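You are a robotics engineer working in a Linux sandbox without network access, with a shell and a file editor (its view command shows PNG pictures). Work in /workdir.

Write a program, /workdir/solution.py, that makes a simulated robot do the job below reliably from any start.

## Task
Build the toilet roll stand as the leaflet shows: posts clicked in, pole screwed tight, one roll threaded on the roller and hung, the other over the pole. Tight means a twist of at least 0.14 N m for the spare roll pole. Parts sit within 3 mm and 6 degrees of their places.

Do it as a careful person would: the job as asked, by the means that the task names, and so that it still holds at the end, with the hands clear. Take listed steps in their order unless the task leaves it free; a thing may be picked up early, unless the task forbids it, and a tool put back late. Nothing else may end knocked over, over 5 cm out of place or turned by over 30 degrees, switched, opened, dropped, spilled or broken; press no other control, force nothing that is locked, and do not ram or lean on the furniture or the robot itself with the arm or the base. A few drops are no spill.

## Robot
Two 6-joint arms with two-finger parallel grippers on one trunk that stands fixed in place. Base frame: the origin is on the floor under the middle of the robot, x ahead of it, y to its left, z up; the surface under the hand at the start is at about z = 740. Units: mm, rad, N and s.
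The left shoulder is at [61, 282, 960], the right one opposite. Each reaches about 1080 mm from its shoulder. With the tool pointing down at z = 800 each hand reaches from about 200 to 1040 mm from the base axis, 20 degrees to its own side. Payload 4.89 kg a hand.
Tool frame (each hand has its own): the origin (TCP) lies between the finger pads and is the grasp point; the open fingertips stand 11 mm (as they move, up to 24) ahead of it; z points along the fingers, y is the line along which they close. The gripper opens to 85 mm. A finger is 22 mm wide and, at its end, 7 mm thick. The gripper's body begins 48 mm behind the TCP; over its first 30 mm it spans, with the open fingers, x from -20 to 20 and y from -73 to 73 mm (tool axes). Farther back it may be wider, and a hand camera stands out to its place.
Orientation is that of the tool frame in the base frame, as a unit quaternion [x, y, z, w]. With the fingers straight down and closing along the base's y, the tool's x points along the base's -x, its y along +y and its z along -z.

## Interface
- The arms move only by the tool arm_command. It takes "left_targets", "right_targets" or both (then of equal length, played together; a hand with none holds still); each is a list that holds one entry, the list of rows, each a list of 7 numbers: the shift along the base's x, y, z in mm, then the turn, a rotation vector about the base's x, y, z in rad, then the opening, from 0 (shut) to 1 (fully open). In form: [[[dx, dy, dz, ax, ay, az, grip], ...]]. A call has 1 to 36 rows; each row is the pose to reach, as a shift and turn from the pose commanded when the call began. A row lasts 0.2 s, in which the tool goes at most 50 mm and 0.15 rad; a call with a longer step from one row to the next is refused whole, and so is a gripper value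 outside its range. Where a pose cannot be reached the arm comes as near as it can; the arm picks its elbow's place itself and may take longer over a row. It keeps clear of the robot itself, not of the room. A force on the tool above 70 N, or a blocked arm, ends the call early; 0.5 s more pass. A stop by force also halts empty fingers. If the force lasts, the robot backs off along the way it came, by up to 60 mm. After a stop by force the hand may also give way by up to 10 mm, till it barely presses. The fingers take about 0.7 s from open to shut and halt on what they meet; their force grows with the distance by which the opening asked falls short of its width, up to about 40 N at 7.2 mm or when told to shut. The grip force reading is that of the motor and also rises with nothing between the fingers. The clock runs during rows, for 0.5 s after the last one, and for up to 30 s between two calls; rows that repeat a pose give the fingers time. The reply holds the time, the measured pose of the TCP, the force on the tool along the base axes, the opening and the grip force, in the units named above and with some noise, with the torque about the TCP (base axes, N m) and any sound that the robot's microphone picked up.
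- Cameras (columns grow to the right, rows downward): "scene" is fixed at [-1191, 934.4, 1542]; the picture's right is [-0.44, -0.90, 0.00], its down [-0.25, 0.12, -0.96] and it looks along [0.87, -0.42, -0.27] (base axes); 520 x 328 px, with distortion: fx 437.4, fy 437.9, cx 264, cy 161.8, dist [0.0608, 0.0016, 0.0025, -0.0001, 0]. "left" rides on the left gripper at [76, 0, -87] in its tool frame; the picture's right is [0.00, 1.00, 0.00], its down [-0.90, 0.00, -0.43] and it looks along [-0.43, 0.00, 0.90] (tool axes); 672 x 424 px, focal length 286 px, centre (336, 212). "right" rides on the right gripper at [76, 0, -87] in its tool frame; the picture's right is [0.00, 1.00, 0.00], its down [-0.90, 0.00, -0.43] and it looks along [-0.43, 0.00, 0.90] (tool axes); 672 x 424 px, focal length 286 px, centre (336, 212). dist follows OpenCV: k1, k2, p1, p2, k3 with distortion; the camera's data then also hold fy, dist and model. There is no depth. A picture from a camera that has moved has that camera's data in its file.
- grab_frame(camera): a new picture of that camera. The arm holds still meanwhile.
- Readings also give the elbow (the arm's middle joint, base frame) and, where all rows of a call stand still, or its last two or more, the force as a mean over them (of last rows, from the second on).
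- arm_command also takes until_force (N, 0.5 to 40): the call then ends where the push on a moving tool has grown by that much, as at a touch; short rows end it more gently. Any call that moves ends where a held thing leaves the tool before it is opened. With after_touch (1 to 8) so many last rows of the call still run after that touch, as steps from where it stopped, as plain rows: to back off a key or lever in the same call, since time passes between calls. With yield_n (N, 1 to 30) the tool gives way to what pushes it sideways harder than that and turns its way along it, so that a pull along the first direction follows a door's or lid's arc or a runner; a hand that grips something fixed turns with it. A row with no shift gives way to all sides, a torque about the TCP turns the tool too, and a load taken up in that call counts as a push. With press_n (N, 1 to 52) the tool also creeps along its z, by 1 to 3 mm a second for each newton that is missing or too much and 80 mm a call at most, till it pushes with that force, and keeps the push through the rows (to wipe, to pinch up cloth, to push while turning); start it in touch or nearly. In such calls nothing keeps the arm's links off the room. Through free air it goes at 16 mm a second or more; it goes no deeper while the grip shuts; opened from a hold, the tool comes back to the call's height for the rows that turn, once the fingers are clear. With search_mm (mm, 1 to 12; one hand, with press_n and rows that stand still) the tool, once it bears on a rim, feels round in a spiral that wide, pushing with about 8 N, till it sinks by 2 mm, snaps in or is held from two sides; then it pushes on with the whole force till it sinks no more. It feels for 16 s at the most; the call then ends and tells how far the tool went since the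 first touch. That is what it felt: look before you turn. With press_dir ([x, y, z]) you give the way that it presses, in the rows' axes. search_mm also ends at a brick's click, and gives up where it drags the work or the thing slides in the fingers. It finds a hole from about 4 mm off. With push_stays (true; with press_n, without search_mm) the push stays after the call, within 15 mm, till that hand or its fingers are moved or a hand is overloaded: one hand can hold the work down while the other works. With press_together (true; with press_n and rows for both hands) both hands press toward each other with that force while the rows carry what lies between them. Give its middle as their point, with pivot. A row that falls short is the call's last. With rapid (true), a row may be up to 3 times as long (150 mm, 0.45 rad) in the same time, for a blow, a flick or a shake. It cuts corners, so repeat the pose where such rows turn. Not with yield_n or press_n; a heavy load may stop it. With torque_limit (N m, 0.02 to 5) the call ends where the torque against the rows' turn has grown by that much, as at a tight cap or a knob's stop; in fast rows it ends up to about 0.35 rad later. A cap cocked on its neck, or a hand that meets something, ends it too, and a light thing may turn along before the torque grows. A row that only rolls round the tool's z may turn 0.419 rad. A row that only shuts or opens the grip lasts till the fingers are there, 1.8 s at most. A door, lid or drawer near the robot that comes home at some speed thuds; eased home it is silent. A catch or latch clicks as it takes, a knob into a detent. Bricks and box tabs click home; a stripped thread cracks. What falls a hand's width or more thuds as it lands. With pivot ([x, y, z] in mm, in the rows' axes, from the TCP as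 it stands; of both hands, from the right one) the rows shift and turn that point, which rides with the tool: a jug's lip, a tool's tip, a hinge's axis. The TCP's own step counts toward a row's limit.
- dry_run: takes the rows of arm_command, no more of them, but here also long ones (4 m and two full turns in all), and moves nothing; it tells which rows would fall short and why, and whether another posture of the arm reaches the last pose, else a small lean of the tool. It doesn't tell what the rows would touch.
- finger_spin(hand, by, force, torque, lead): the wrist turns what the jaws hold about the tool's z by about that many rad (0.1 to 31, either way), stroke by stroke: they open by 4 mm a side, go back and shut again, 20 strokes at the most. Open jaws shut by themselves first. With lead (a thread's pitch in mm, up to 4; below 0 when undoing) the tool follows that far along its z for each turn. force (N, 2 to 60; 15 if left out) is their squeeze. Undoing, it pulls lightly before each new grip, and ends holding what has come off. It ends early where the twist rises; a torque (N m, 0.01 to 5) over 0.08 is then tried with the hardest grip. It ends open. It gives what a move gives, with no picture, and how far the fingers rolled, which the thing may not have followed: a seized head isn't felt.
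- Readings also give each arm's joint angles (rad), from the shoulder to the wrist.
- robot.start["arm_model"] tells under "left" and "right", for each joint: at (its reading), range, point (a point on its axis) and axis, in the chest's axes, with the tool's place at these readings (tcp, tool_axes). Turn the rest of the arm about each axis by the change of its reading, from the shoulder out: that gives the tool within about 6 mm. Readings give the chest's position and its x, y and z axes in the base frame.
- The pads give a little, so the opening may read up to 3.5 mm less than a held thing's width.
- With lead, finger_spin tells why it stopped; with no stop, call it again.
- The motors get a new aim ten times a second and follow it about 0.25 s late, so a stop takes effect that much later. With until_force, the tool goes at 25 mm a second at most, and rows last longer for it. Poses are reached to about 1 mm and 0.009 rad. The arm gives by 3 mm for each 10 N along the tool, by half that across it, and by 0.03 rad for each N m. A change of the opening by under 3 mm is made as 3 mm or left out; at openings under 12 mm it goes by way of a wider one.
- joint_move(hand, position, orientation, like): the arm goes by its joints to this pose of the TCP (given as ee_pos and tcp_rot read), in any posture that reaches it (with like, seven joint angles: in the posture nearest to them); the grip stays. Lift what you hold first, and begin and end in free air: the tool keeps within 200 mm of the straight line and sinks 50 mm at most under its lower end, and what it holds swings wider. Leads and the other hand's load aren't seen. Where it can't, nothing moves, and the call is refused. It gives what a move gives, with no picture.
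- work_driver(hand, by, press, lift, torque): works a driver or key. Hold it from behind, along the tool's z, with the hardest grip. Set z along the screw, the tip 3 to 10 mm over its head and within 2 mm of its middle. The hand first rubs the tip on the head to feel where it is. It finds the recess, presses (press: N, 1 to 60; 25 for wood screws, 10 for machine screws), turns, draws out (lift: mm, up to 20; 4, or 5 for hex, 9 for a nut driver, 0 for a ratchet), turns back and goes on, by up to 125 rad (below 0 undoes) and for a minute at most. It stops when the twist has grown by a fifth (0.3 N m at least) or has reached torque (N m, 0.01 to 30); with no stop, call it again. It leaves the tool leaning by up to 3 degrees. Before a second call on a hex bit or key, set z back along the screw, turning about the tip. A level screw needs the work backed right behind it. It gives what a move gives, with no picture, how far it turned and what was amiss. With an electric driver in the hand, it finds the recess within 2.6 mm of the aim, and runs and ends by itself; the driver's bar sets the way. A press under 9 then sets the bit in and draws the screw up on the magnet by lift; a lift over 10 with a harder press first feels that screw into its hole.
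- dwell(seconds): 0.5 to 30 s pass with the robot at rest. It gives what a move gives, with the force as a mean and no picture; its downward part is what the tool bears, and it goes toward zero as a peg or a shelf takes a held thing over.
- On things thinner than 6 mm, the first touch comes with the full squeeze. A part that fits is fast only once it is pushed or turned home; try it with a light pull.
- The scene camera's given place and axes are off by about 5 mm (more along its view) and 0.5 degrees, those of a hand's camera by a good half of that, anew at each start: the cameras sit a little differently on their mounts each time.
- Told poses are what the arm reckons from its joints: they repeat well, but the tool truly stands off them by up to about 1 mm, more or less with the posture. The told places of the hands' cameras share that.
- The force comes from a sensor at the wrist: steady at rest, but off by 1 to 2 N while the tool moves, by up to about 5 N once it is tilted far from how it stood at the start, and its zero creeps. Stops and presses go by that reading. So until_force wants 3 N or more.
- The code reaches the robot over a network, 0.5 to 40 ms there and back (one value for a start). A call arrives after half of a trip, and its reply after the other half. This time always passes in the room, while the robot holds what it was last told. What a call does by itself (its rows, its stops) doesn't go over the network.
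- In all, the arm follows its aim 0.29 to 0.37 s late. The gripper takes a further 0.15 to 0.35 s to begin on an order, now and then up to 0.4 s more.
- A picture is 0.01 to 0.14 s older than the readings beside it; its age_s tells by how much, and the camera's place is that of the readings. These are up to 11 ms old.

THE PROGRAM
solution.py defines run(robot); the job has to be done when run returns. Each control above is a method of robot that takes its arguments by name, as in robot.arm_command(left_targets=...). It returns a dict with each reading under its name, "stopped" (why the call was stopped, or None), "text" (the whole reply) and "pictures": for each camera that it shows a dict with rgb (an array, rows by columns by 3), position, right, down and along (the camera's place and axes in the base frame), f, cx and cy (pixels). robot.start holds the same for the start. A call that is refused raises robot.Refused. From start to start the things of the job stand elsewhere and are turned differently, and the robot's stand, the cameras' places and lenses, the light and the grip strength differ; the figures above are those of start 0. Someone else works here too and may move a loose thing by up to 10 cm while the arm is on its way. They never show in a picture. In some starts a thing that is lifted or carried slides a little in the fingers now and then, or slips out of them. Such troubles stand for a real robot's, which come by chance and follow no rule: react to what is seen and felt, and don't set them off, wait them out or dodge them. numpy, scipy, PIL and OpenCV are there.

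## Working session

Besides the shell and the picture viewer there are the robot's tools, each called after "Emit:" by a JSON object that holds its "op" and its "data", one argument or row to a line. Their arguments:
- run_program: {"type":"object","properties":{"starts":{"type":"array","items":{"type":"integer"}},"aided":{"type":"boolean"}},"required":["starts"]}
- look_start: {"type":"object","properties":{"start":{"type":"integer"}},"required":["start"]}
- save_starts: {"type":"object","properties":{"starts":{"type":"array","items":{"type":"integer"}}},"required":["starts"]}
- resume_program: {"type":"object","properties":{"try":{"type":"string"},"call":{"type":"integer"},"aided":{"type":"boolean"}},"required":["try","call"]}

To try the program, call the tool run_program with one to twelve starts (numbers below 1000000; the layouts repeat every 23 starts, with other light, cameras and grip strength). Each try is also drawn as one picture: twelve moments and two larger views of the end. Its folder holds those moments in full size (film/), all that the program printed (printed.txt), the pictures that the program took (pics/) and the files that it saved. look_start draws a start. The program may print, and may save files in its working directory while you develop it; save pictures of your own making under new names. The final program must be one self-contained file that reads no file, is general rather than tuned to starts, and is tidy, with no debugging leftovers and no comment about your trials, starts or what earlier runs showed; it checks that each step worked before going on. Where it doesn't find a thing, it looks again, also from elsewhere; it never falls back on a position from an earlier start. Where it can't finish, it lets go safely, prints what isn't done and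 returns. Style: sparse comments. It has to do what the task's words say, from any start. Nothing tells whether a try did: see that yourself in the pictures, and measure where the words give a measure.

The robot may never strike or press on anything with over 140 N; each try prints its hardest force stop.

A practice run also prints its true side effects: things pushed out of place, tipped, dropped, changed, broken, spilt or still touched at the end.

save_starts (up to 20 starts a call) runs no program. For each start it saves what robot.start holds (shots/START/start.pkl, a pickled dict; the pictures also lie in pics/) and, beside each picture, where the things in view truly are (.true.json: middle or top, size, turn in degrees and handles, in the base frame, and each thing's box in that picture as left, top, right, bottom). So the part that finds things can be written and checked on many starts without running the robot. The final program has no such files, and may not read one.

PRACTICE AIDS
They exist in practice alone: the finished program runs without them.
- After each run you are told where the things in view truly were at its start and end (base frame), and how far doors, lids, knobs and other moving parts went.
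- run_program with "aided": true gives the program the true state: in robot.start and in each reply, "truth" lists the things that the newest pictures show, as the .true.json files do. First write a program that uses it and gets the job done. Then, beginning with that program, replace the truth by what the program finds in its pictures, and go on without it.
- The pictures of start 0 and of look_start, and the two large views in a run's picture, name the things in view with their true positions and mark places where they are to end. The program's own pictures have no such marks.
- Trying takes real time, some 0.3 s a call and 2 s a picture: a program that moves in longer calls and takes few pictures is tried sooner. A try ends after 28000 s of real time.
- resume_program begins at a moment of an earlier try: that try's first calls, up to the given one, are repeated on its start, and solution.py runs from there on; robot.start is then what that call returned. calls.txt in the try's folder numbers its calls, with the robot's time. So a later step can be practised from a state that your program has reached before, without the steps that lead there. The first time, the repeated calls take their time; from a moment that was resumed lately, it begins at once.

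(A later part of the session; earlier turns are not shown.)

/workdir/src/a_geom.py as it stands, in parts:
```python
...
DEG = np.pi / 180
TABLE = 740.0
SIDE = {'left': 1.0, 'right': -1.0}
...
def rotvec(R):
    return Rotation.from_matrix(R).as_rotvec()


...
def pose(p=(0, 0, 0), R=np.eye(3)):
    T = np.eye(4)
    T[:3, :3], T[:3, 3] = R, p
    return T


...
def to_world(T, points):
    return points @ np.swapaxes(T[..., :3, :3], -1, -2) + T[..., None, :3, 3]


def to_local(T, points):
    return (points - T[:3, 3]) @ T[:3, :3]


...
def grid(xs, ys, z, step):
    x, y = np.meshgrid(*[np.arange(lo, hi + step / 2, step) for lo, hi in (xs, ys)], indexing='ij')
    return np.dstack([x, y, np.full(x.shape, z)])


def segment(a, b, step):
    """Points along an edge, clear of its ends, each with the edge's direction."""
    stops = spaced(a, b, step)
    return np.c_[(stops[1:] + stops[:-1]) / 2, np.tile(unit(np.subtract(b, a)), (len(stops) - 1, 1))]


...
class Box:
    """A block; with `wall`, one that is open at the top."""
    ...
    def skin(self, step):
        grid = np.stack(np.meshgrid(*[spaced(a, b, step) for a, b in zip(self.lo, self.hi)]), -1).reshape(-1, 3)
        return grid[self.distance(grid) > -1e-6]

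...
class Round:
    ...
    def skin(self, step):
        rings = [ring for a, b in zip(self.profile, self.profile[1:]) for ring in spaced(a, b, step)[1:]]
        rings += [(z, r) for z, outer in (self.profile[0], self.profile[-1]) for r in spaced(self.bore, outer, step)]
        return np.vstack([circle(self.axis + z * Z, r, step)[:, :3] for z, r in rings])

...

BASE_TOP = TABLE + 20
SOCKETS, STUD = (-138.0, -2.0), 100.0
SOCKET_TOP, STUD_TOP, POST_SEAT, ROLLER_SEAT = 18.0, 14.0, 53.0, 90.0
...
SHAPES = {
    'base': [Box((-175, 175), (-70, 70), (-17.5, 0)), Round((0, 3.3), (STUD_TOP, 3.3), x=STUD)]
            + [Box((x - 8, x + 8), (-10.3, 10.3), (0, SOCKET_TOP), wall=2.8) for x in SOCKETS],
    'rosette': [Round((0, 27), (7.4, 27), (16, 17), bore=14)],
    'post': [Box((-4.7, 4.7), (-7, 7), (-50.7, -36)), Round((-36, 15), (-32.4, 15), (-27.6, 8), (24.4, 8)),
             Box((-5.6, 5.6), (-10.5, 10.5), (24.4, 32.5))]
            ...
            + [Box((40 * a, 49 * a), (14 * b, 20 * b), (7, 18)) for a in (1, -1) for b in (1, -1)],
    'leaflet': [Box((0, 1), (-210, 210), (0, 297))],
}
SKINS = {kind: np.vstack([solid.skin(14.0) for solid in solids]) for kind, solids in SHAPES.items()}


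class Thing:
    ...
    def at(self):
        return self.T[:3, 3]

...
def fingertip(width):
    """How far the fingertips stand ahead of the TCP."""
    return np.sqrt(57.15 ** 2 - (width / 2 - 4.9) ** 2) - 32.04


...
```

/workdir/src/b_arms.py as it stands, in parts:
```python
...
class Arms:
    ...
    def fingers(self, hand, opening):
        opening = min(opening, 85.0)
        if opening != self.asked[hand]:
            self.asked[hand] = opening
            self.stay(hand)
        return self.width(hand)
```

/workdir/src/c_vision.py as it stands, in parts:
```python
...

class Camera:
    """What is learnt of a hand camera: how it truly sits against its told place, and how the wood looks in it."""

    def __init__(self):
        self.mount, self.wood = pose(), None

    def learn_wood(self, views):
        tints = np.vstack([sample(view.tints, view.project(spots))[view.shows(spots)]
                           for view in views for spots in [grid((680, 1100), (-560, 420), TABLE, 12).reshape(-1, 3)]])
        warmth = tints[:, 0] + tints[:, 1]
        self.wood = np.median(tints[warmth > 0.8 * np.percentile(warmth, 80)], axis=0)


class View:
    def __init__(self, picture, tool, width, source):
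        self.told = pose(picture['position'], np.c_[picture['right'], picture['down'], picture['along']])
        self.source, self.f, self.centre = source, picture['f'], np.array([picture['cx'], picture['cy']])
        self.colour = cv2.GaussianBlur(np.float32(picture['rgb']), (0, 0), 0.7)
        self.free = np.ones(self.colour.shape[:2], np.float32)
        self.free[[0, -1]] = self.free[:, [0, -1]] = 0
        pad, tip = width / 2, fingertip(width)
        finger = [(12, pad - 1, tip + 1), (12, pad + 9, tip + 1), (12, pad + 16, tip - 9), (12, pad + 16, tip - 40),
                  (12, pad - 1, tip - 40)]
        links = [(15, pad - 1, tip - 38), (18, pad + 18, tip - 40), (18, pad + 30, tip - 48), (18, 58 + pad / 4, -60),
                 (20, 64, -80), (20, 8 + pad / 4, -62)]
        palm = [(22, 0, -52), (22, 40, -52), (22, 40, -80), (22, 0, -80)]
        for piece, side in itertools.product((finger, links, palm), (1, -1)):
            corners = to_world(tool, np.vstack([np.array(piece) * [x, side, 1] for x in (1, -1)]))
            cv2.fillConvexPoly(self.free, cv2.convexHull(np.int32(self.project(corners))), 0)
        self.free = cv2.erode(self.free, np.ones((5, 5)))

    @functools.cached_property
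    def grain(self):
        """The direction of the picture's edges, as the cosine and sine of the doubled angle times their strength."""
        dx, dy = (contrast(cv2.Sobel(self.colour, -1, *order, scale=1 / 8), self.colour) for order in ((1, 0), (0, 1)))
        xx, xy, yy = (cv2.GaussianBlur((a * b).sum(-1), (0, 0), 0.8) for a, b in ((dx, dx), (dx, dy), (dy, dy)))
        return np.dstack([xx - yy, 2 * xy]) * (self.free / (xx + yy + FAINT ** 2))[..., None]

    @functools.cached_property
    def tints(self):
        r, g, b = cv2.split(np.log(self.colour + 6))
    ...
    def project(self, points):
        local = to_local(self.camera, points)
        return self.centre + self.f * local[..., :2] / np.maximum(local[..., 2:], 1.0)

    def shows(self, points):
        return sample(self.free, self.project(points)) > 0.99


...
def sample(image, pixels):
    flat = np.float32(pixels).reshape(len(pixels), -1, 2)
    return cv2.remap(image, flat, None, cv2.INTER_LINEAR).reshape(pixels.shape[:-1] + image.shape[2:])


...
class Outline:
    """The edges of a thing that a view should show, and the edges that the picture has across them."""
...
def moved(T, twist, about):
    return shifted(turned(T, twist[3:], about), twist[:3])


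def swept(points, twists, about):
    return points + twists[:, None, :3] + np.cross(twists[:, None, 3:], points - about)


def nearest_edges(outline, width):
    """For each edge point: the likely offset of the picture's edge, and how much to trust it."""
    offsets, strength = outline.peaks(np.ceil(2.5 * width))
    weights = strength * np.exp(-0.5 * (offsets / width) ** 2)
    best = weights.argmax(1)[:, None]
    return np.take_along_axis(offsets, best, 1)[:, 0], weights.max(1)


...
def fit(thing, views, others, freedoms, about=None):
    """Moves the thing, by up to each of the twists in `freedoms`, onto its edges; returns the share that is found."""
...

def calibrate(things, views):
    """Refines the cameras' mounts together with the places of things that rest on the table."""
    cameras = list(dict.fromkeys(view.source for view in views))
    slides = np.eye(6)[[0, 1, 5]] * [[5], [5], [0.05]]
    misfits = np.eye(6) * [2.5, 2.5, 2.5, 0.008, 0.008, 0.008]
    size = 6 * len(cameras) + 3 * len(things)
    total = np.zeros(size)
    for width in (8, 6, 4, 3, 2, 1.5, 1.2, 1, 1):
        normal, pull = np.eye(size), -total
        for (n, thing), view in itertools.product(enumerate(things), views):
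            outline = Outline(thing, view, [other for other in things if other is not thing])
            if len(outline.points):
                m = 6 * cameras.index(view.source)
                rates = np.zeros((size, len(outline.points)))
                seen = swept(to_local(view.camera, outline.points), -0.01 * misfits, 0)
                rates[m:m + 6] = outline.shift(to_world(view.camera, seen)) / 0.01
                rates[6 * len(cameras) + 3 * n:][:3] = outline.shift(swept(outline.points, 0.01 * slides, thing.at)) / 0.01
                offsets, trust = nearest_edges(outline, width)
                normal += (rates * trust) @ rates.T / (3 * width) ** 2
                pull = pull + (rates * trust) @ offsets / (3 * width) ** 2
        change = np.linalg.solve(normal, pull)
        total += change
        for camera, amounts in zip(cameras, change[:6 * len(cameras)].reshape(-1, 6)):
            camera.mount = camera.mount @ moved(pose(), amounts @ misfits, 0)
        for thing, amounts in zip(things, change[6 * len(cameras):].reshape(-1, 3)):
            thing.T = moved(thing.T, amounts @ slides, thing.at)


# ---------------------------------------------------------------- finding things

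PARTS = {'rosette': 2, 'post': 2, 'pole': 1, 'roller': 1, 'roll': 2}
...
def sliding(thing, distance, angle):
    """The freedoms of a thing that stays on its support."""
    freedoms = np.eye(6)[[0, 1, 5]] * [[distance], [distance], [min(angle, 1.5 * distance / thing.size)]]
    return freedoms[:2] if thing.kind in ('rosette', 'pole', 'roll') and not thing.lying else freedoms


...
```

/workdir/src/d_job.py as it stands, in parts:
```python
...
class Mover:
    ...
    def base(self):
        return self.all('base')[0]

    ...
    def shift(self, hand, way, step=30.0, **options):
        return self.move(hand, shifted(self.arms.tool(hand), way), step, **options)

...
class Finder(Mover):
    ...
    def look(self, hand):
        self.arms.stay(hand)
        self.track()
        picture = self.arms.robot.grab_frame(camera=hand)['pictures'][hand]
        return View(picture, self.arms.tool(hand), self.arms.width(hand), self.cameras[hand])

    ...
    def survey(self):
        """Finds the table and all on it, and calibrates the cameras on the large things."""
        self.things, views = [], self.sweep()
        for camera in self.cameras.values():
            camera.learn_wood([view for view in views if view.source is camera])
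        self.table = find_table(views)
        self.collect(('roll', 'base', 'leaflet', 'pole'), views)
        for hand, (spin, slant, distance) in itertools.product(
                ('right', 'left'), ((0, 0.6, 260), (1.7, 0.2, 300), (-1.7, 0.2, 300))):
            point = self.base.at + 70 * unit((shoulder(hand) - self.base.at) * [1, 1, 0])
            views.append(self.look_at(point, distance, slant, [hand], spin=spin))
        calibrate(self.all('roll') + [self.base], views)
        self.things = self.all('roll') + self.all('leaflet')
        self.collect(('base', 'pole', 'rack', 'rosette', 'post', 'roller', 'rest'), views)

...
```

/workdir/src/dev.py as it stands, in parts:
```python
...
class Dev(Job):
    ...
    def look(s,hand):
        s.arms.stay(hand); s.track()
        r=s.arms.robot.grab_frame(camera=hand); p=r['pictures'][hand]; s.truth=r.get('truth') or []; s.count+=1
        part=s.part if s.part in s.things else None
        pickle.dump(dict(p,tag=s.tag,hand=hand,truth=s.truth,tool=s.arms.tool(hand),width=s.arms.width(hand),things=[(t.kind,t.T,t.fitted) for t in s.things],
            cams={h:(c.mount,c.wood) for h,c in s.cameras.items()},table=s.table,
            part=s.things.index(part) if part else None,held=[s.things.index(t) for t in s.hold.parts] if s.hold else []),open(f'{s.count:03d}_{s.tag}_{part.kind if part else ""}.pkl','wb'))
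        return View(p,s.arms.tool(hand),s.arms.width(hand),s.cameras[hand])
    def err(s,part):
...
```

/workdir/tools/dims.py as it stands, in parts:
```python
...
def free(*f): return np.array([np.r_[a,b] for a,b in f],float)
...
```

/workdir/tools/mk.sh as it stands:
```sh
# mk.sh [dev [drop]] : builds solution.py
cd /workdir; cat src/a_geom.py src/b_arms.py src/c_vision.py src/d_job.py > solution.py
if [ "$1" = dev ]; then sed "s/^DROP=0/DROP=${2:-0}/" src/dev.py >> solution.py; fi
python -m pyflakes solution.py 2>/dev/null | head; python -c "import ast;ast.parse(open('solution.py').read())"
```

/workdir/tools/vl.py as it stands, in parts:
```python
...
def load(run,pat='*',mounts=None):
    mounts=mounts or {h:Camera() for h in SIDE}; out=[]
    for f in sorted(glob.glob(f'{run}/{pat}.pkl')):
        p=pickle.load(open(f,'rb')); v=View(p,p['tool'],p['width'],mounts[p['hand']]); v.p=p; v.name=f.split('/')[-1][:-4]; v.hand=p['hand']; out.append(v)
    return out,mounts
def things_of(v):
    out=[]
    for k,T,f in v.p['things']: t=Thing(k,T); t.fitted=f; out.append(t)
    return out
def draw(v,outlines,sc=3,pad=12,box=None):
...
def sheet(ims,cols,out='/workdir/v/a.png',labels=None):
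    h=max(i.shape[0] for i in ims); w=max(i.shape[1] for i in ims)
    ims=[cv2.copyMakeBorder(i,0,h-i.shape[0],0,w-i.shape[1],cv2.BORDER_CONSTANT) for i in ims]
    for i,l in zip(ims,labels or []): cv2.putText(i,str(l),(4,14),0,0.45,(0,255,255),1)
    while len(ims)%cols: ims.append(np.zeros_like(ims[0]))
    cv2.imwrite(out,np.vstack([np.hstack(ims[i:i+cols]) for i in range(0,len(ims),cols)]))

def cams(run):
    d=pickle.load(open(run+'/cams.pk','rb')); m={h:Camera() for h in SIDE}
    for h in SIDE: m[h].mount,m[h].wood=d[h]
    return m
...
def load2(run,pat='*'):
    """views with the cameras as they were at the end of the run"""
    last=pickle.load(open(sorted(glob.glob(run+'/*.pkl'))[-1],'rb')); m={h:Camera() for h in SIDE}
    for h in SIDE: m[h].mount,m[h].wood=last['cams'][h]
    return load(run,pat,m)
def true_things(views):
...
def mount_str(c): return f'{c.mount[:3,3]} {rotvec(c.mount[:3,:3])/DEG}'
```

View /workdir/v/a.png

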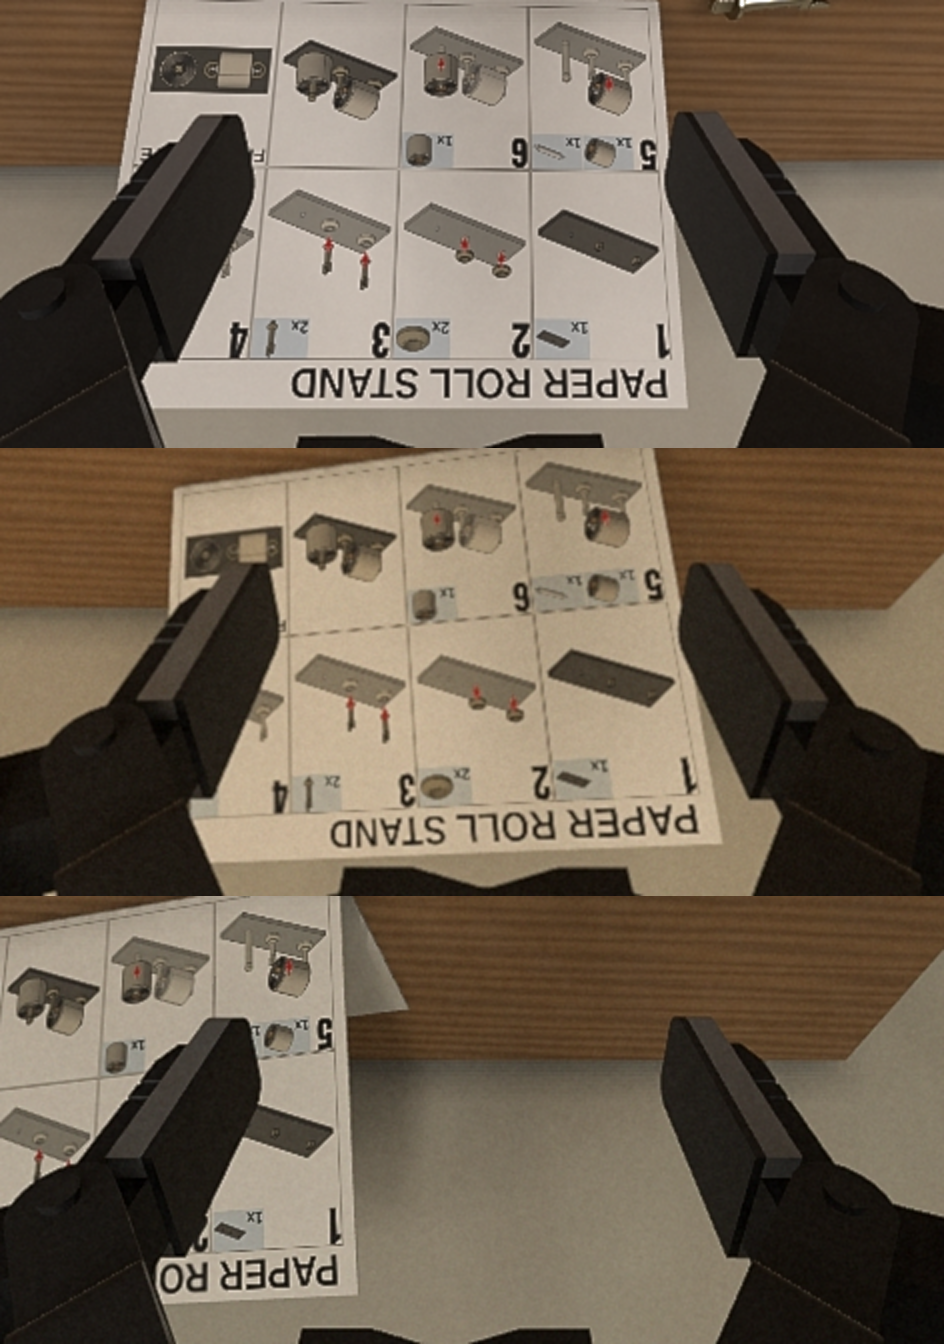

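```bash
cd /workdir && cat > tools/t19.py <<'E'
exec(open('/workdir/tools/vl.py').read())
tip=fingertip(85); print(tip)
SHAPES['pads']=[Box((-11,11),(42.5*s,49.5*s),(tip-37.5,tip)) for s in (1,-1)]
SKINS['pads']=np.vstack([s.skin(14.) for s in SHAPES['pads']])
ims=[]
for run in ('016_start46','016_start48'):
    vs,m=load2('runs/'+run,'00[1-8]*')
    for h in ('left',):
        g=[v for v in vs if v.hand==h]; p=dict(g[0].p); p['rgb']=np.uint8(np.mean([v.p['rgb'] for v in g],0))
        v=View(p,p['tool'],85,m[h]); v.p=p; v.free[:]=1
        o=Outline(Thing('pads',p['tool']),v,[],2.0)
        print(mount_str(m[h]))
        ims.append(draw(v,[o],3,box=(130,240,550,424)))
sheet(ims,1)
E
python tools/t19.py
```

```text
10.999081077550898
[-1.25  2.51 -1.12] [-0.28 -0.05 -0.07]
[ 2.98 -1.16 -0.12] [-0.29 -0.26  0.24]
```

View /workdir/v/a.png

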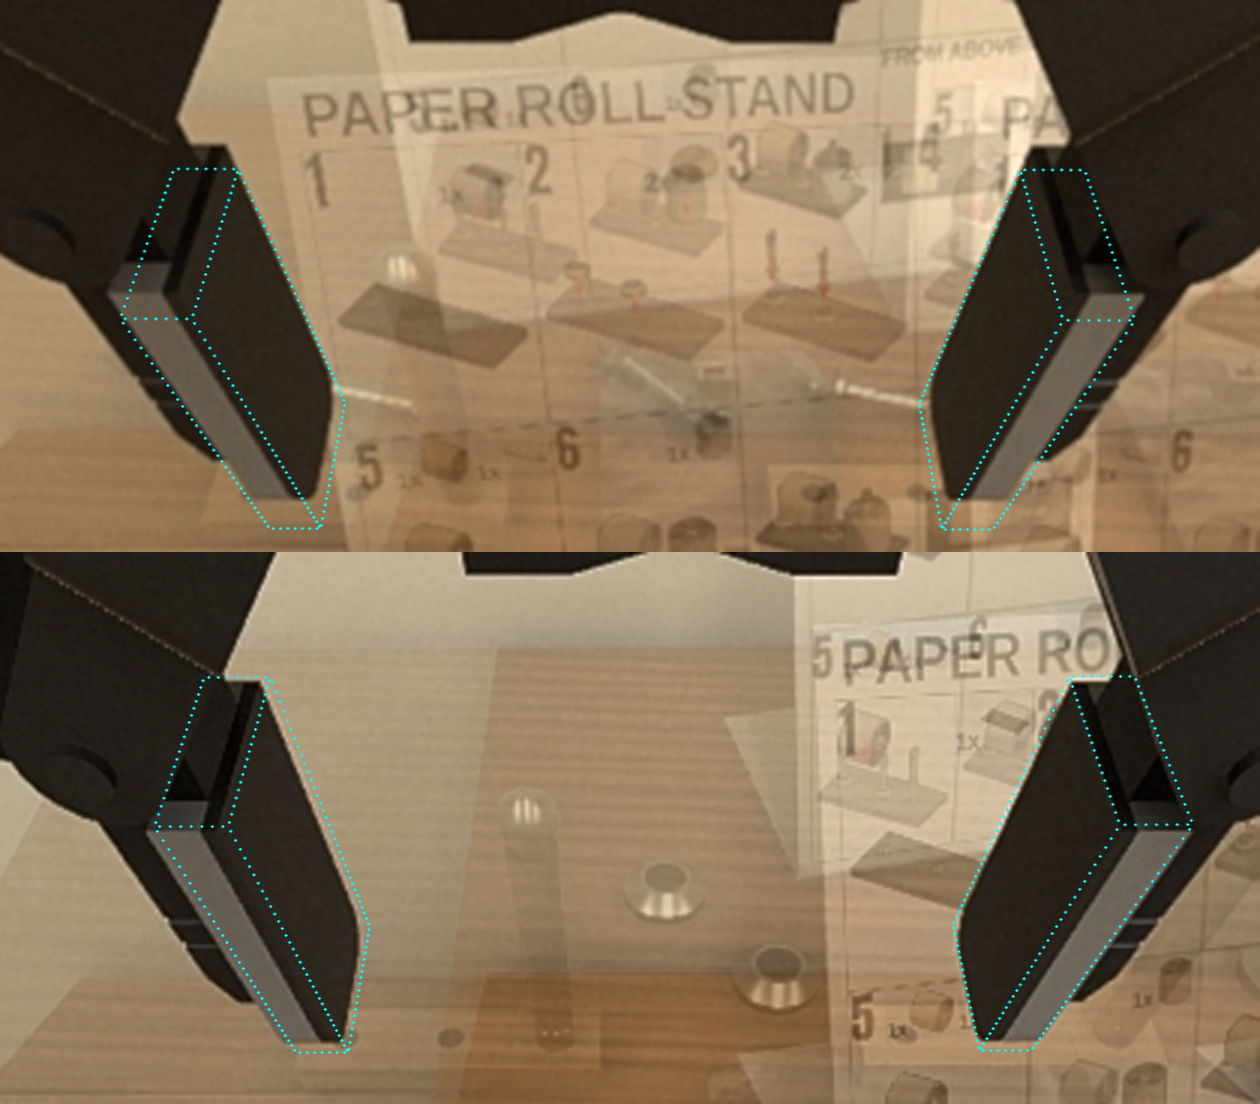

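```bash
cd /workdir && cat > tools/t20.py <<'E'
exec(open('/workdir/tools/vl.py').read())
class Wire:
    def __init__(self,*pairs): self.pairs=[np.array(p,float)*[1,s,1] for p in pairs for s in (1,-1)]
    def distance(self,p): return np.full(p.shape[:-1],99.)
    def skin(self,step): return np.vstack(self.pairs)
    def edges(self,eye,step): return [segment(a,b,step) for a,b in self.pairs]
def model(q):
    xin,yin,ytip,ztip,zt2,y1,y2,zr=q
    return [((xin,yin,-24),(xin,yin,4)),((-6,ytip,ztip),(6,ytip,ztip)),((11,y1+1,zt2),(11,y2-1,zt2)),((11,y1,-24),(11,y1,7)),((11,y2,-24),(11,y2,7)),((11,y1+.7,zr),(11,y2-.7,zr))]
q=np.array([-11,42.8,42.8,11,10.3,44,50,-26.5])
def pads(q,T,only=None):
    m=model(q); SHAPES['pads']=[Wire(*(m if only is None else m[only:only+1]))]; SKINS['pads']=SHAPES['pads'][0].skin(1); return Thing('pads',T)
data=[]
for run in sorted(glob.glob('/workdir/runs/01[456]_start*')):
    vs,m=load(run,'00[1-8]*')
    try: ref=load2(run,'001*')[1] if '016_' in run else cams(run)
    except Exception as e: ref=None
    for h in SIDE:
        g=[v for v in vs if v.hand==h and v.p['width']>84]
        if len(g)<3: continue
        p=dict(g[0].p); p['rgb']=np.uint8(np.mean([v.p['rgb'] for v in g],0))
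        v=View(p,p['tool'],85,m[h]); v.p=p; v.free[:]=1; v.name=run[-7:]+h[0]; v.ref=ref and ref[h].mount
        data.append(v)
print(len(data))
for v in data:
    t=pads(q,v.p['tool']); F=np.eye(6)[:3]*7
    s=fit(t,[v],[],F); s=fit(t,[v],[],np.eye(6)*[1,1,1,.01,.01,.01])
    v.source.mount=np.linalg.inv(v.told)@v.p['tool']@np.linalg.inv(t.T)@v.told
    res=[]
    for k in range(6):
        o=Outline(pads(q,v.p['tool'],k),v,[],1.0); off,tr=nearest_edges(o,1.5)
        # outward = away from pad middle
        mid=v.project(to_world(v.p['tool'],np.c_[0*o.local[:,0],46*np.sign(o.local[:,1]),-8+0*o.local[:,0]]))
        sg=np.sign(((o.pixels-mid)*o.across).sum(1)); res.append((off*sg*tr).sum()/tr.sum())
    v.res=res
    tipc=to_local(v.told,v.p['tool'][None,:3,3])
    d=None if v.ref is None else (to_world(v.source.mount,tipc)-to_world(v.ref,tipc))[0]
    v.d=d
    print(v.name,f'{s:.2f}',mount_str(v.source),d,np.array(res))
print(np.mean([v.res for v in data],0),np.median([v.d for v in data if v.d is not None],0),np.mean([v.source.mount[:3,3] for v in data],0),np.std([v.source.mount[:3,3] for v in data],0))
sheet([draw(v,[Outline(pads(q,v.p['tool']),v,[],2.0)],5,box=(135,245,255,390)) for v in data[:4]],2)
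E
OMP_NUM_THREADS=1 python tools/t20.py
```

```text
44
start10l 0.66 [-0.56  0.34 -1.07] [-0.    0.03  0.05] [ 0.42 -1.22  0.78] [-0.33 -0.02  0.8   0.42 -1.29  0.01]
start10r 0.64 [ 2.16 -0.39  1.58] [ 0.   -0.03 -0.09] [0.   0.59 0.94] [-0.13 -0.09  0.39  0.66 -1.29 -0.02]
_start2l 0.66 [ 2.31  0.75 -1.85] [ 0.   -0.04 -0.08] [ 0.21 -0.69  1.26] [-0.29 -0.08  0.63  0.41 -1.29 -0.08]
_start2r 0.62 [ 3.26 -0.11  4.79] [-0.01 -0.01 -0.05] [-0.38  0.24  2.42] [-0.13 -0.01 -1.47  0.86 -1.19  0.08]
_start3l 0.64 [-1.5   1.78  3.33] [0.   0.03 0.08] [0.26 0.14 1.56] [-0.37 -0.1  -1.67  0.38 -1.25 -0.11]
_start3r 0.65 [ 0.7  -1.01 -2.53] [-0.01 -0.01 -0.04] [ 0.32 -1.11  0.72] [ 0.05  0.21  0.19  0.72 -1.01  0.24]
_start9l 0.65 [ 1.15  0.44 -1.36] [-0.01  0.06  0.12] [ 0.19 -1.33  0.41] [-0.06  0.06  0.68  0.7  -1.14  0.11]
_start9r 0.58 [2.54 0.42 2.7 ] [0.01 0.02 0.02] [-0.08  1.34  1.61] [-0.16  0.46 -1.26  0.78 -1.2  -0.02]
start23l 0.66 [ 1.55 -2.54 -2.21] [-0.01 -0.01 -0.04] [-1.14 -1.47  1.03] [-0.25 -0.01 -3.57  0.39 -1.24 -0.01]
start23r 0.66 [-1.03 -1.72 -3.79] [ 0.   -0.01 -0.03] [-0.83 -2.3   0.29] [-0.25 -0.04 -2.54  0.41 -1.23 -0.18]
start27l 0.63 [-0.1   0.19  4.62] [ 0.   -0.02 -0.05] [0.22 0.84 1.3 ] [-0.13 -0.07  0.27  0.84 -1.29  0.04]
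start27r 0.63 [ 2.23 -0.79  4.34] [-0.01 -0.06 -0.1 ] [-0.46  0.36  0.69] [-0.17 -0.03  0.62  0.61 -1.3   0.13]
start28l 0.63 [0.87 0.82 2.16] [-0.    0.02  0.03] [-0.06  1.26  1.55] [-0.18 -0.01  0.    0.71 -1.25  0.02]
start28r 0.64 [-0.86  1.24  1.92] [-0.01 -0.01 -0.03] [-0.55  1.42  0.03] [-0.09  0.03  1.36  0.65 -1.1   0.09]
start29l 0.66 [ 2.02 -2.21 -5.19] [ 0.    0.   -0.01] [-0.01 -1.6  -1.17] [-0.16  0.03 -3.6   0.47 -1.29 -0.11]
start29r 0.66 [0.02 0.25 1.3 ] [-0.01  0.   -0.01] [ 0.04 -0.5  -0.25] [-0.27 -0.03 -0.31  0.5  -1.23 -0.  ]
start30l 0.65 [ 1.74 -1.53  0.87] [ 0.   -0.01 -0.02] [-0.18 -0.3   1.45] [-0.32 -0.06 -0.96  0.42 -1.33 -0.  ]
start30r 0.63 [1.65 0.54 1.  ] [-0.01  0.05  0.12] [0.02 0.26 0.9 ] [-0.14  0.16 -0.15  1.07 -1.12  0.15]
start31l 0.64 [2.77 1.95 0.77] [-0.01 -0.04 -0.09] [ 0.16 -0.26  0.97] [-0.2   0.13 -0.37  0.78 -1.22  0.14]
start31r 0.66 [ 2.97  2.22 -2.28] [-0.02 -0.01 -0.02] [-0.32  0.25  0.45] [-0.15  0.16 -3.48  0.54 -1.08  0.04]
start35l 0.63 [ 1.1  -1.89  2.84] [ 0.02 -0.08 -0.16] [-0.41  0.14  0.57] [-0.29 -0.03  1.08  0.52 -1.31 -0.24]
start35r 0.68 [-0.74  2.67 -2.95] [0.   0.02 0.03] [-0.29 -0.01  0.  ] [-0.28 -0.03  0.9   0.48 -1.15 -0.04]
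start37l 0.61 [-0.43 -1.04  4.49] [-0.02 -0.08 -0.14] [-1.28  0.68  1.8 ] [-0.06 -0.09  0.02  0.96 -1.21  0.28]
start37r 0.61 [ 0.2  -0.79 -0.61] [ 0.04 -0.    0.  ] [-0.73 -0.05  1.69] [-0.07  0.54 -1.87  0.64 -1.33 -1.26]
start38l 0.67 [ 2.75 -1.29 -5.7 ] [-0.    0.02  0.03] [-0.15 -1.57  0.58] [-0.33  0.04 -0.12  0.4  -1.16 -0.15]
start38r 0.66 [ 2.54 -1.66  4.89] [ 0.01 -0.02 -0.07] [-0.43  1.34  1.08] [-0.36 -0.08 -1.19  0.49 -1.21  0.  ]
start40l 0.65 [3.7  0.65 3.26] [-0.    0.03  0.03] [1.26 0.5  2.21] [-0.38 -0.11  1.14  0.44 -1.26 -0.02]
start40r 0.65 [ 1.48  0.28 -1.99] [-0.03  0.03  0.09] [-0.71 -0.6   0.78] [ 0.1   0.22  0.64  0.62 -1.01  0.28]
start44l 0.65 [ 1.78  1.23 -0.2 ] [-0.   -0.02 -0.03] [-0.45 -0.19  2.21] [-0.05  0.05 -0.32  0.65 -1.33  0.05]
start44r 0.66 [ 0.98  0.61 -0.84] [-0.   -0.01  0.01] [-0.07 -0.2   0.78] [-0.13 -0.09 -2.8   0.54 -1.21 -0.08]
start45l 0.64 [-0.7  -4.98  5.75] [-0.01 -0.02 -0.03] [ 0.06 -1.17  0.69] [-0.14 -0.    1.71  0.44 -1.44  0.13]
start45r 0.65 [2.07 1.61 1.2 ] [-0.01 -0.02 -0.03] [-0.22  0.26  0.53] [-0.35  0.06 -3.07  0.48 -1.19  0.04]
start46l 0.66 [-1.32  1.27  0.95] [-0.02 -0.01 -0.03] [-0.03 -1.75  2.23] [-0.22  0.13 -2.58  0.55 -1.22  0.13]
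start46r 0.66 [ 0.77  0.13 -0.96] [-0.01 -0.01 -0.  ] [-0.87 -1.14  0.73] [-0.15  0.08 -0.42  0.62 -1.26  0.04]
start47l 0.66 [-3.13 -1.1  -2.31] [ 0.   -0.05 -0.08] [-0.77 -0.96  0.06] [-0.13  0.05 -0.3   0.61 -1.33 -0.04]
start47r 0.65 [2.67 0.47 5.66] [-0.01  0.01  0.01] [-0.02  0.33  1.91] [-0.17 -0.02  1.23  0.54 -1.27  0.12]
start48l 0.63 [1.78 0.11 0.52] [-0.01  0.    0.01] [-0.57  0.73  0.8 ] [-0.14  0.09 -3.36  0.8  -1.26  0.1 ]
start48r 0.66 [ 3.28 -0.79 -4.6 ] [-0.01  0.04  0.05] [-0.51 -1.02  0.68] [-0.12  0.12 -0.21  0.6  -1.1   0.03]
start49l 0.66 [-0.49  2.57 -3.51] [0.01 0.03 0.07] [-0.27 -0.39  0.56] [-0.32  0.06 -3.27  0.45 -1.21 -0.12]
start49r 0.65 [-3.14 -0.54 -0.35] [-0.01 -0.02 -0.06] [-0.44 -2.71  0.15] [-0.15  0.16 -2.03  0.68 -1.23  0.14]
start50l 0.66 [-0.36 -1.93  0.76] [ 0.01 -0.02 -0.05] [-0.06 -1.12 -0.69] [-0.36 -0.15  0.14  0.42 -1.25 -0.1 ]
start50r 0.64 [-5.18  2.69  0.57] [-0.02  0.    0.04] [-0.58 -1.3   0.3 ] [-0.15  0.2  -1.12  0.9  -1.09  0.17]
start51l 0.60 [2.67 1.23 4.26] [0.   0.09 0.15] [1.17 2.15 2.67] [-0.14  0.35 -2.47  0.76 -1.26 -0.32]
start51r 0.67 [ 3.25  0.73 -2.25] [-0.01  0.02 -0.03] [ 0.51 -0.54  0.99] [-0.13  0.03  0.83  0.56 -1.14 -0.01]
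[-0.19  0.05 -0.72  0.6  -1.22 -0.01] [-0.17 -0.23  0.78] [0.9  0.02 0.41] [1.91 1.54 2.99]
```

View /workdir/v/a.png

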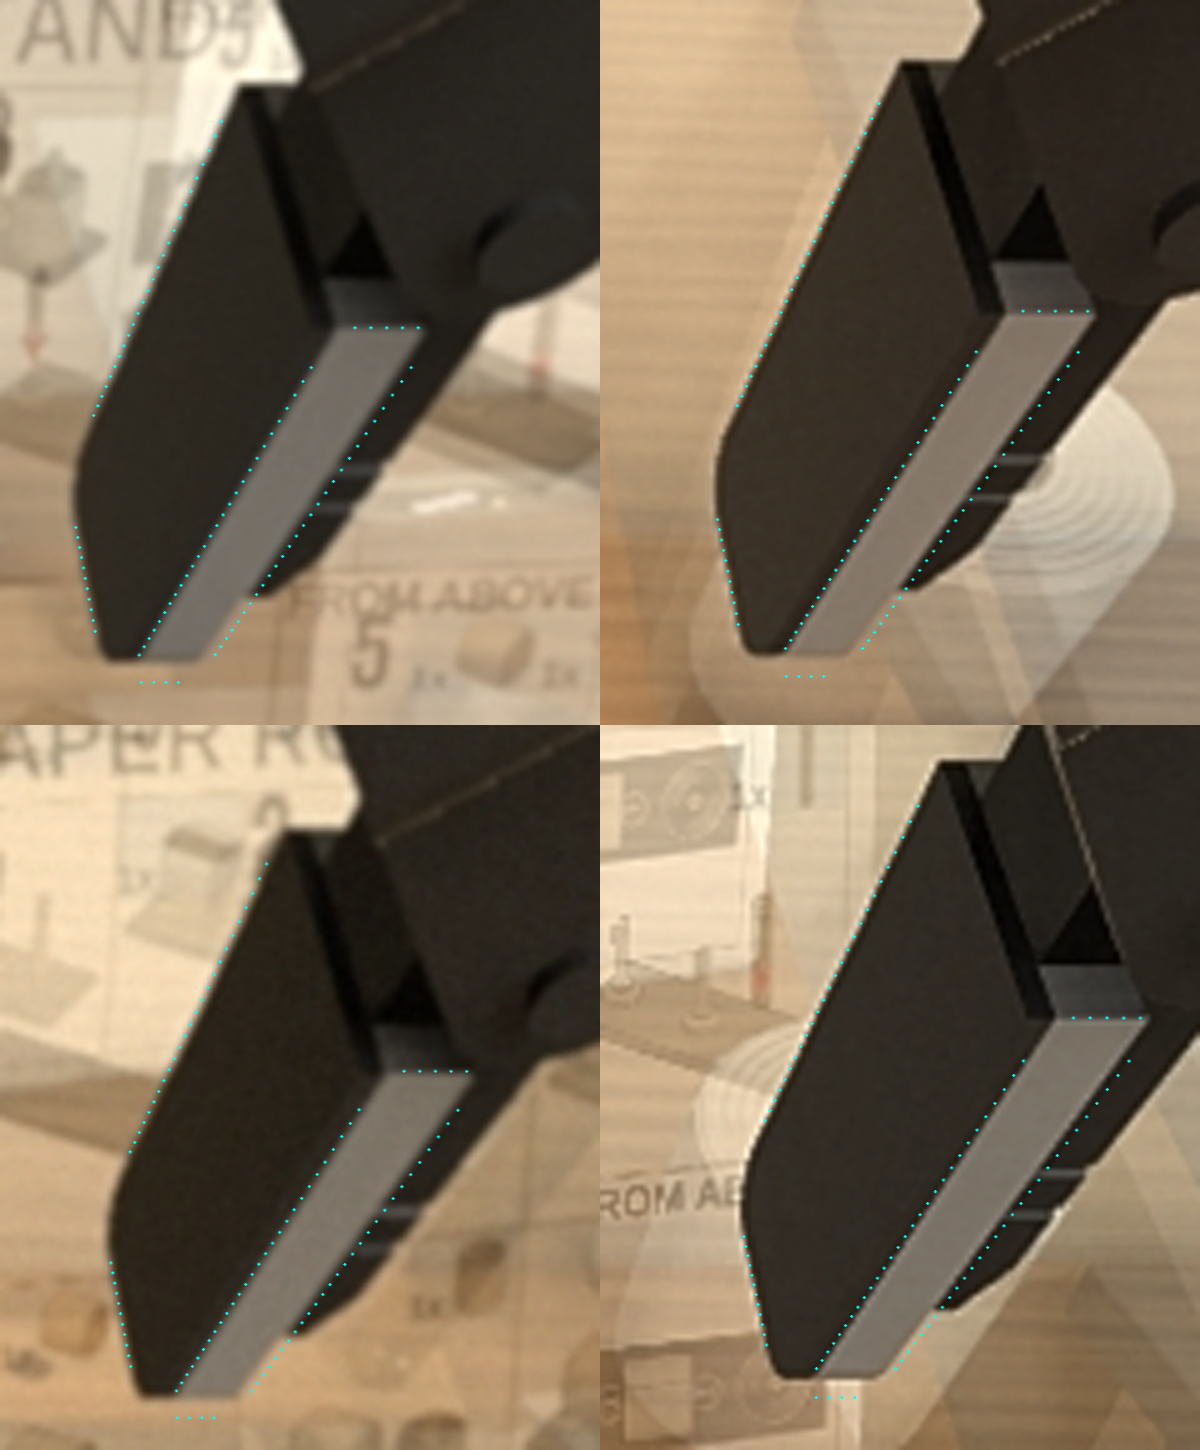

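```bash
cd /workdir && python - <<'E'
s=open('tools/t20.py').read()
s=s[:s.index('print(len(data))')].replace('10.3,44,50','7,44.1,49.7')+'''
def pts(q): return np.vstack([segment(a,b,1.)[:,:3][np.linspace(0,len(segment(a,b,1.))-1,2).astype(int)] for a,b in Wire(*model(q)).pairs])
for it in range(4):
    A=np.zeros(6); W=np.zeros(6); S=[]
    for v in data:
        t=pads(q,v.p['tool'])
        if it==0: fit(t,[v],[],np.eye(6)[:3]*7)
        S.append(fit(t,[v],[],np.eye(6)*[1,1,1,.01,.01,.01]))
        v.source.mount=np.linalg.inv(v.told)@v.p['tool']@np.linalg.inv(t.T)@v.camera
        for k in range(6):
            o=Outline(pads(q,v.p['tool'],k),v,[],1.0); off,tr=nearest_edges(o,1.5)
            d=np.c_[0*o.local[:,0],np.sign(o.local[:,1]),0*o.local[:,0]] if k in(0,1,3,4) else Z+0*o.local
            r=o.shift(to_world(v.p['tool'],o.local+.1*d))/.1
            A[k]+=(tr*r*off).sum(); W[k]+=(tr*r*r).sum()
    c=A/W; print(np.mean(S),np.min(S),c,q,np.mean([v.source.mount[:3,3] for v in data],0))
    q[4]+=c[2]; q[5]+=c[3]; q[6]+=c[4]; q[2]+=c[1]*0
'''
open('tools/t21.py','w').write(s)
E
OMP_NUM_THREADS=1 python tools/t21.py
```

```text
0.7782370741349947 0.7213879259759566 [ 0.08  0.02  0.4   0.15 -0.24 -0.07] [-11.   42.8  42.8  11.    7.   44.1  49.7 -26.5] [0.89 0.05 0.31]
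0.8367449562023286 0.804209251004421 [ 0.07  0.01  0.11 -0.01 -0.02 -0.06] [-11.    42.8   42.8   11.     7.4   44.25  49.46 -26.5 ] [0.87 0.05 0.35]
0.8404278544310327 0.8065275630534978 [ 0.06 -0.01  0.02 -0.01 -0.02 -0.05] [-11.    42.8   42.8   11.     7.51  44.23  49.44 -26.5 ] [0.86 0.06 0.38]
0.8422790459419809 0.8086001070815875 [ 0.05 -0.01 -0.   -0.01 -0.01 -0.04] [-11.    42.8   42.8   11.     7.53  44.22  49.42 -26.5 ] [0.85 0.06 0.41]
```

```bash
cd /workdir && python - <<'E'
import re
g=open('src/a_geom.py').read()
g=g.replace('''BASE_TOP = TABLE + 20
''','''class Wire:
    """Bare edges and their mirror images in y."""

    def __init__(self, *pairs):
        self.pairs = [np.array(pair) * [1, side, 1] for pair in pairs for side in (1, -1)]

    def distance(self, p):
        return np.full(p.shape[:-1], 99.0)

    def skin(self, step):
        return np.vstack(self.pairs)

    def edges(self, eye, step):
        return [segment(a, b, step / 3) for a, b in self.pairs]


BASE_TOP = TABLE + 20
''')
g=g.replace('''    'leaflet': [Box((0, 1), (-210, 210), (0, 297))],
''','''    'leaflet': [Box((0, 1), (-210, 210), (0, 297))],
    'pads': [Wire([(-11, 42.8, -24), (-11, 42.8, 4)], [(-6, 42.8, 11), (6, 42.8, 11)],
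                  [(11, 44.2, -24), (11, 44.2, 6)], [(11, 49.4, -24), (11, 49.4, 6)],
                  [(11, 45, 7.5), (11, 48.6, 7.5)], [(11, 45, -26.5), (11, 48.6, -26.5)])],
''')
open('src/a_geom.py','w').write(g)
v=open('src/c_vision.py').read()
a=v.index('class Camera:'); b=v.index("    @functools.cached_property\n    def grain")
v=v[:a]+'''class Camera:
    """What is learnt of a hand camera: how it truly sits against its told place, and how the wood looks in it."""

    def __init__(self):
        self.mount, self.wood, self.pads = pose(), None, None

    def learn(self, views):
        """Takes the wood's tint from views of the table, and the mount from where they show the open fingers."""
        tool, mean = views[0].tool, np.mean([view.picture['rgb'] for view in views], axis=0)
        own, pads = View(dict(views[0].picture, rgb=mean), tool, self), Thing('pads', tool)
        for reach in (8, 2):
            fit(pads, [own], [], reach * np.eye(6)[:3])
        self.mount = np.linalg.inv(own.told) @ tool @ np.linalg.inv(pads.T) @ own.camera
        self.pads = Thing('pads', tool), own
        spots = grid((680, 1100), (-560, 420), TABLE, 12).reshape(-1, 3)
        tints = np.vstack([sample(view.tints, view.project(spots))[view.shows(spots)] for view in views])
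        warmth = tints[:, 0] + tints[:, 1]
        self.wood = np.median(tints[warmth > 0.8 * np.percentile(warmth, 80)], axis=0)


class View:
    """A picture of a hand camera; `free` marks the pixels that the gripper, at this width, leaves free."""

    def __init__(self, picture, tool, source, width=None):
        self.picture, self.tool, self.source = picture, tool, source
        self.told = pose(picture['position'], np.c_[picture['right'], picture['down'], picture['along']])
        self.f, self.centre = picture['f'], np.array([picture['cx'], picture['cy']])
        self.colour = cv2.GaussianBlur(np.float32(picture['rgb']), (0, 0), 0.7)
        self.free = np.ones(self.colour.shape[:2], np.float32)
        self.free[[0, -1]] = self.free[:, [0, -1]] = 0
        if width is not None:
            self.mask_gripper(width / 2, fingertip(width))
        self.free = cv2.erode(self.free, np.ones((5, 5)))

    def mask_gripper(self, pad, tip):
        finger = [(12, pad - 1, tip + 1), (12, pad + 9, tip + 1), (12, pad + 16, tip - 9), (12, pad + 16, tip - 40),
                  (12, pad - 1, tip - 40)]
        links = [(15, pad - 1, tip - 38), (18, pad + 18, tip - 40), (18, pad + 30, tip - 48), (18, 58 + pad / 4, -60),
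                 (20, 64, -80), (20, 8 + pad / 4, -62)]
        palm = [(22, 0, -52), (22, 40, -52), (22, 40, -80), (22, 0, -80)]
        for piece, side in itertools.product((finger, links, palm), (1, -1)):
            corners = to_world(self.tool, np.vstack([np.array(piece) * [x, side, 1] for x in (1, -1)]))
            cv2.fillConvexPoly(self.free, cv2.convexHull(np.int32(self.project(corners))), 0)

'''+v[b:]
a=v.index('def calibrate('); b=v.index('# ---------------------------------------------------------------- finding things')
v=v[:a]+'''def calibrate(things, views):
    """Refines the cameras' mounts, held to the fingers, together with the places of things that rest on the table."""
    cameras = list(dict.fromkeys(view.source for view in views))
    slides = np.eye(6)[[0, 1, 5]] * [[5], [5], [0.05]]
    misfits = np.array([3, 3, 3, 0.005, 0.005, 0.005])
    size = 6 * len(cameras) + 3 * len(things)
    for width in (3, 2, 1.5, 1.2, 1, 1, 1):
        mounts = [np.r_[camera.mount[:3, 3], rotvec(camera.mount[:3, :3])] / misfits for camera in cameras]
        normal, pull = np.eye(size), -np.r_[np.ravel(mounts), np.zeros(3 * len(things))]
        for thing, view in [*itertools.product(things, views), *(camera.pads for camera in cameras)]:
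            outline = Outline(thing, view, [other for other in things if other is not thing])
            if len(outline.points):
                rates, points = np.zeros((size, len(outline.points))), outline.points
                seen = swept(to_local(view.camera, points), -0.01 * np.diag(misfits), 0)
                rates[6 * cameras.index(view.source):][:6] = outline.shift(to_world(view.camera, seen)) / 0.01
                if thing in things:
                    row = 6 * len(cameras) + 3 * things.index(thing)
                    rates[row:row + 3] = outline.shift(swept(points, 0.01 * slides, thing.at)) / 0.01
                offsets, trust = nearest_edges(outline, width)
                trust /= ((3 if thing in things else 0.7) * width) ** 2
                normal += (rates * trust) @ rates.T
                pull += (rates * trust) @ offsets
        change = np.linalg.solve(normal, pull)
        for camera, amounts in zip(cameras, change[:6 * len(cameras)].reshape(-1, 6)):
            camera.mount = camera.mount @ moved(pose(), amounts * misfits, 0)
        for thing, amounts in zip(things, change[6 * len(cameras):].reshape(-1, 3)):
            thing.T = moved(thing.T, amounts @ slides, thing.at)


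'''+v[b:]
open('src/c_vision.py','w').write(v)
j=open('src/d_job.py').read()
j=j.replace("View(picture, self.arms.tool(hand), self.arms.width(hand), self.cameras[hand])","View(picture, self.arms.tool(hand), self.cameras[hand], self.arms.width(hand))")
j=j.replace("camera.learn_wood(","camera.learn(")
open('src/d_job.py','w').write(j)
d=open('src/dev.py').read()
d=d.replace("View(p,s.arms.tool(hand),s.arms.width(hand),s.cameras[hand])","View(p,s.arms.tool(hand),s.cameras[hand],s.arms.width(hand))")
open('src/dev.py','w').write(d)
t=open('tools/vl.py').read()
t=t.replace("View(p,p['tool'],p['width'],mounts[p['hand']])","View(p,p['tool'],mounts[p['hand']],p['width'])")
open('tools/vl.py','w').write(t)
E
cat > tools/t16.py <<'E'
exec(open('/workdir/tools/vl.py').read())
runs=[r for r in sorted(glob.glob('/workdir/runs/01[56]_start*'))][int(sys.argv[1])::2]
def tbase(v):
    t=[t for t in v.p['truth'] if t['name']=='stand base']; return np.array(t[0]['centre'][:2]) if t else None
for run in runs:
    m={h:Camera() for h in SIDE}
    vs=load(run,'0[01]*',m)[0][:14]
    for h in SIDE: m[h].learn([v for v in vs[:8] if v.hand==h])
    hov=load(run,'0[1-4]*_hover_*' if '015_' in run else '0[1-4]*_held_*',m)[0]
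    hov=[v for v in hov if v.p['held'] and things_of(v)[v.p['held'][0]].kind in('rosette','post','pole')][:5]
    th=true_things(vs); base=[t for t in th if t.kind=='base'][0]; B=base.at[:2].copy()
    hov=[v for v in hov if tbase(v) is not None and np.linalg.norm(tbase(v)-B)<2]
    big=[t for t in th if t.kind in('base','roll')]
    def single():
        out=[]
        for v in hov:
            b=Thing('base',base.T); fit(b,[v],[t for t in things_of(v) if t.kind!='base'],sliding(b,2.5,.1)); out.append(np.linalg.norm(b.at[:2]-B))
        return np.array(out).round(1)
    s0=single(); calibrate(big,vs)
    print(run[-2:],(base.at[:2]-B).round(1),s0,single(),*[rotvec(m[h].mount[:3,:3])/DEG for h in SIDE])
E
(OMP_NUM_THREADS=1 python tools/t16.py 0 > v/d1.txt 2>&1 & OMP_NUM_THREADS=1 python tools/t16.py 1 > v/d2.txt 2>&1; wait); cat v/d1.txt v/d2.txt
```

```text
23 [-0.4  1. ] [1.6 0.6 2.1 0.4 0.9] [1.7 0.7 2.2 1.4 1. ] [ 0.07  0.21 -0.14] [ 0.04  0.02 -0.02]
28 [1.6 0.6] [0.4 0.6 0.7 0.6 1.2] [0.6 0.4 1.2 1.2 1. ] [-0.14  0.37 -0.16] [ 0.02 -0.   -0.1 ]
30 [-0.3  0.9] [] [] [-0.03 -0.07  0.01] [-0.33 -0.08  0.41]
35 [0.8 1. ] [] [] [ 0.21 -0.06 -0.35] [-0.16  0.21  0.03]
38 [-0.1  0.2] [] [] [-0.15 -0.09  0.11] [ 0.04  0.21 -0.24]
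44 [0.1 0.1] [] [] [-0.08 -0.09 -0.02] [-0.04 -0.23  0.15]
46 [-0.8  0.5] [1.5 0.1 2.3 1.3 1.7] [1.6 0.5 2.4 1.7 1.5] [-0.09 -0.07 -0.03] [-0.02  0.03  0.03]
48 [-0.7 -0.1] [1.6 1.2 0.2 0.3 1.2] [1.  1.  0.7 1.  0.6] [-0.02 -0.21  0.19] [-0.3   0.63 -0.05]
50 [-0.4  0.4] [0.9 1.3 0.5 0.4] [0.6 1.2 0.8 0.8] [ 0.2  -0.06 -0.09] [-0.08 -0.46  0.54]
27 [0. 0.] [0.7 0.3 0.5 1.3 0.9] [0.6 0.2 0.4 1.1 1. ] [ 0.04  0.2  -0.18] [ 0.15 -0.15 -0.07]
29 [ 1.1 -1. ] [] [] [-0.03 -0.03  0.04] [-0.03  0.06  0.12]
31 [0.  0.4] [0.4 0.5 1.3 0.7 1. ] [0.2 0.5 0.6 0.8 1.1] [-0.22  0.13 -0.24] [-0.04  0.09  0.02]
37 [-0.7  0.9] [1.1 1.  1.2 1.1 1.9] [1.2 1.2 1.4 1.4 3.1] [ 0.34  0.08 -0.24] [-0.02  0.28 -0.23]
40 [0.3 0.2] [] [] [-0.27  0.12 -0.02] [-0.26  0.1   0.22]
45 [-0.2 -0.5] [0.9 0.5 2.5 2.3 2.6] [0.7 0.8 2.6 2.5 2.8] [ 0.03 -0.12  0.08] [-0.1  -0.01  0.09]
47 [-0.1 -0. ] [0.6 0.9 0.6 0.6 1.2] [0.8 0.6 1.  0.6 1.4] [ 0.12 -0.29 -0.08] [-0.06  0.13 -0.01]
49 [-1.1  0.3] [1.4 1.8 1.4 1.  1.2] [0.3 1.6 0.6 0.5 1.4] [-0.14 -0.15  0.34] [-0.19  0.33 -0.14]
51 [ 0.9 -0. ] [0.4 1.8 1.6 1.4 1.6] [1.4 1.  0.9 1.1 1. ] [-0.61  0.24  0.26] [-0.13  0.51 -0.29]
```

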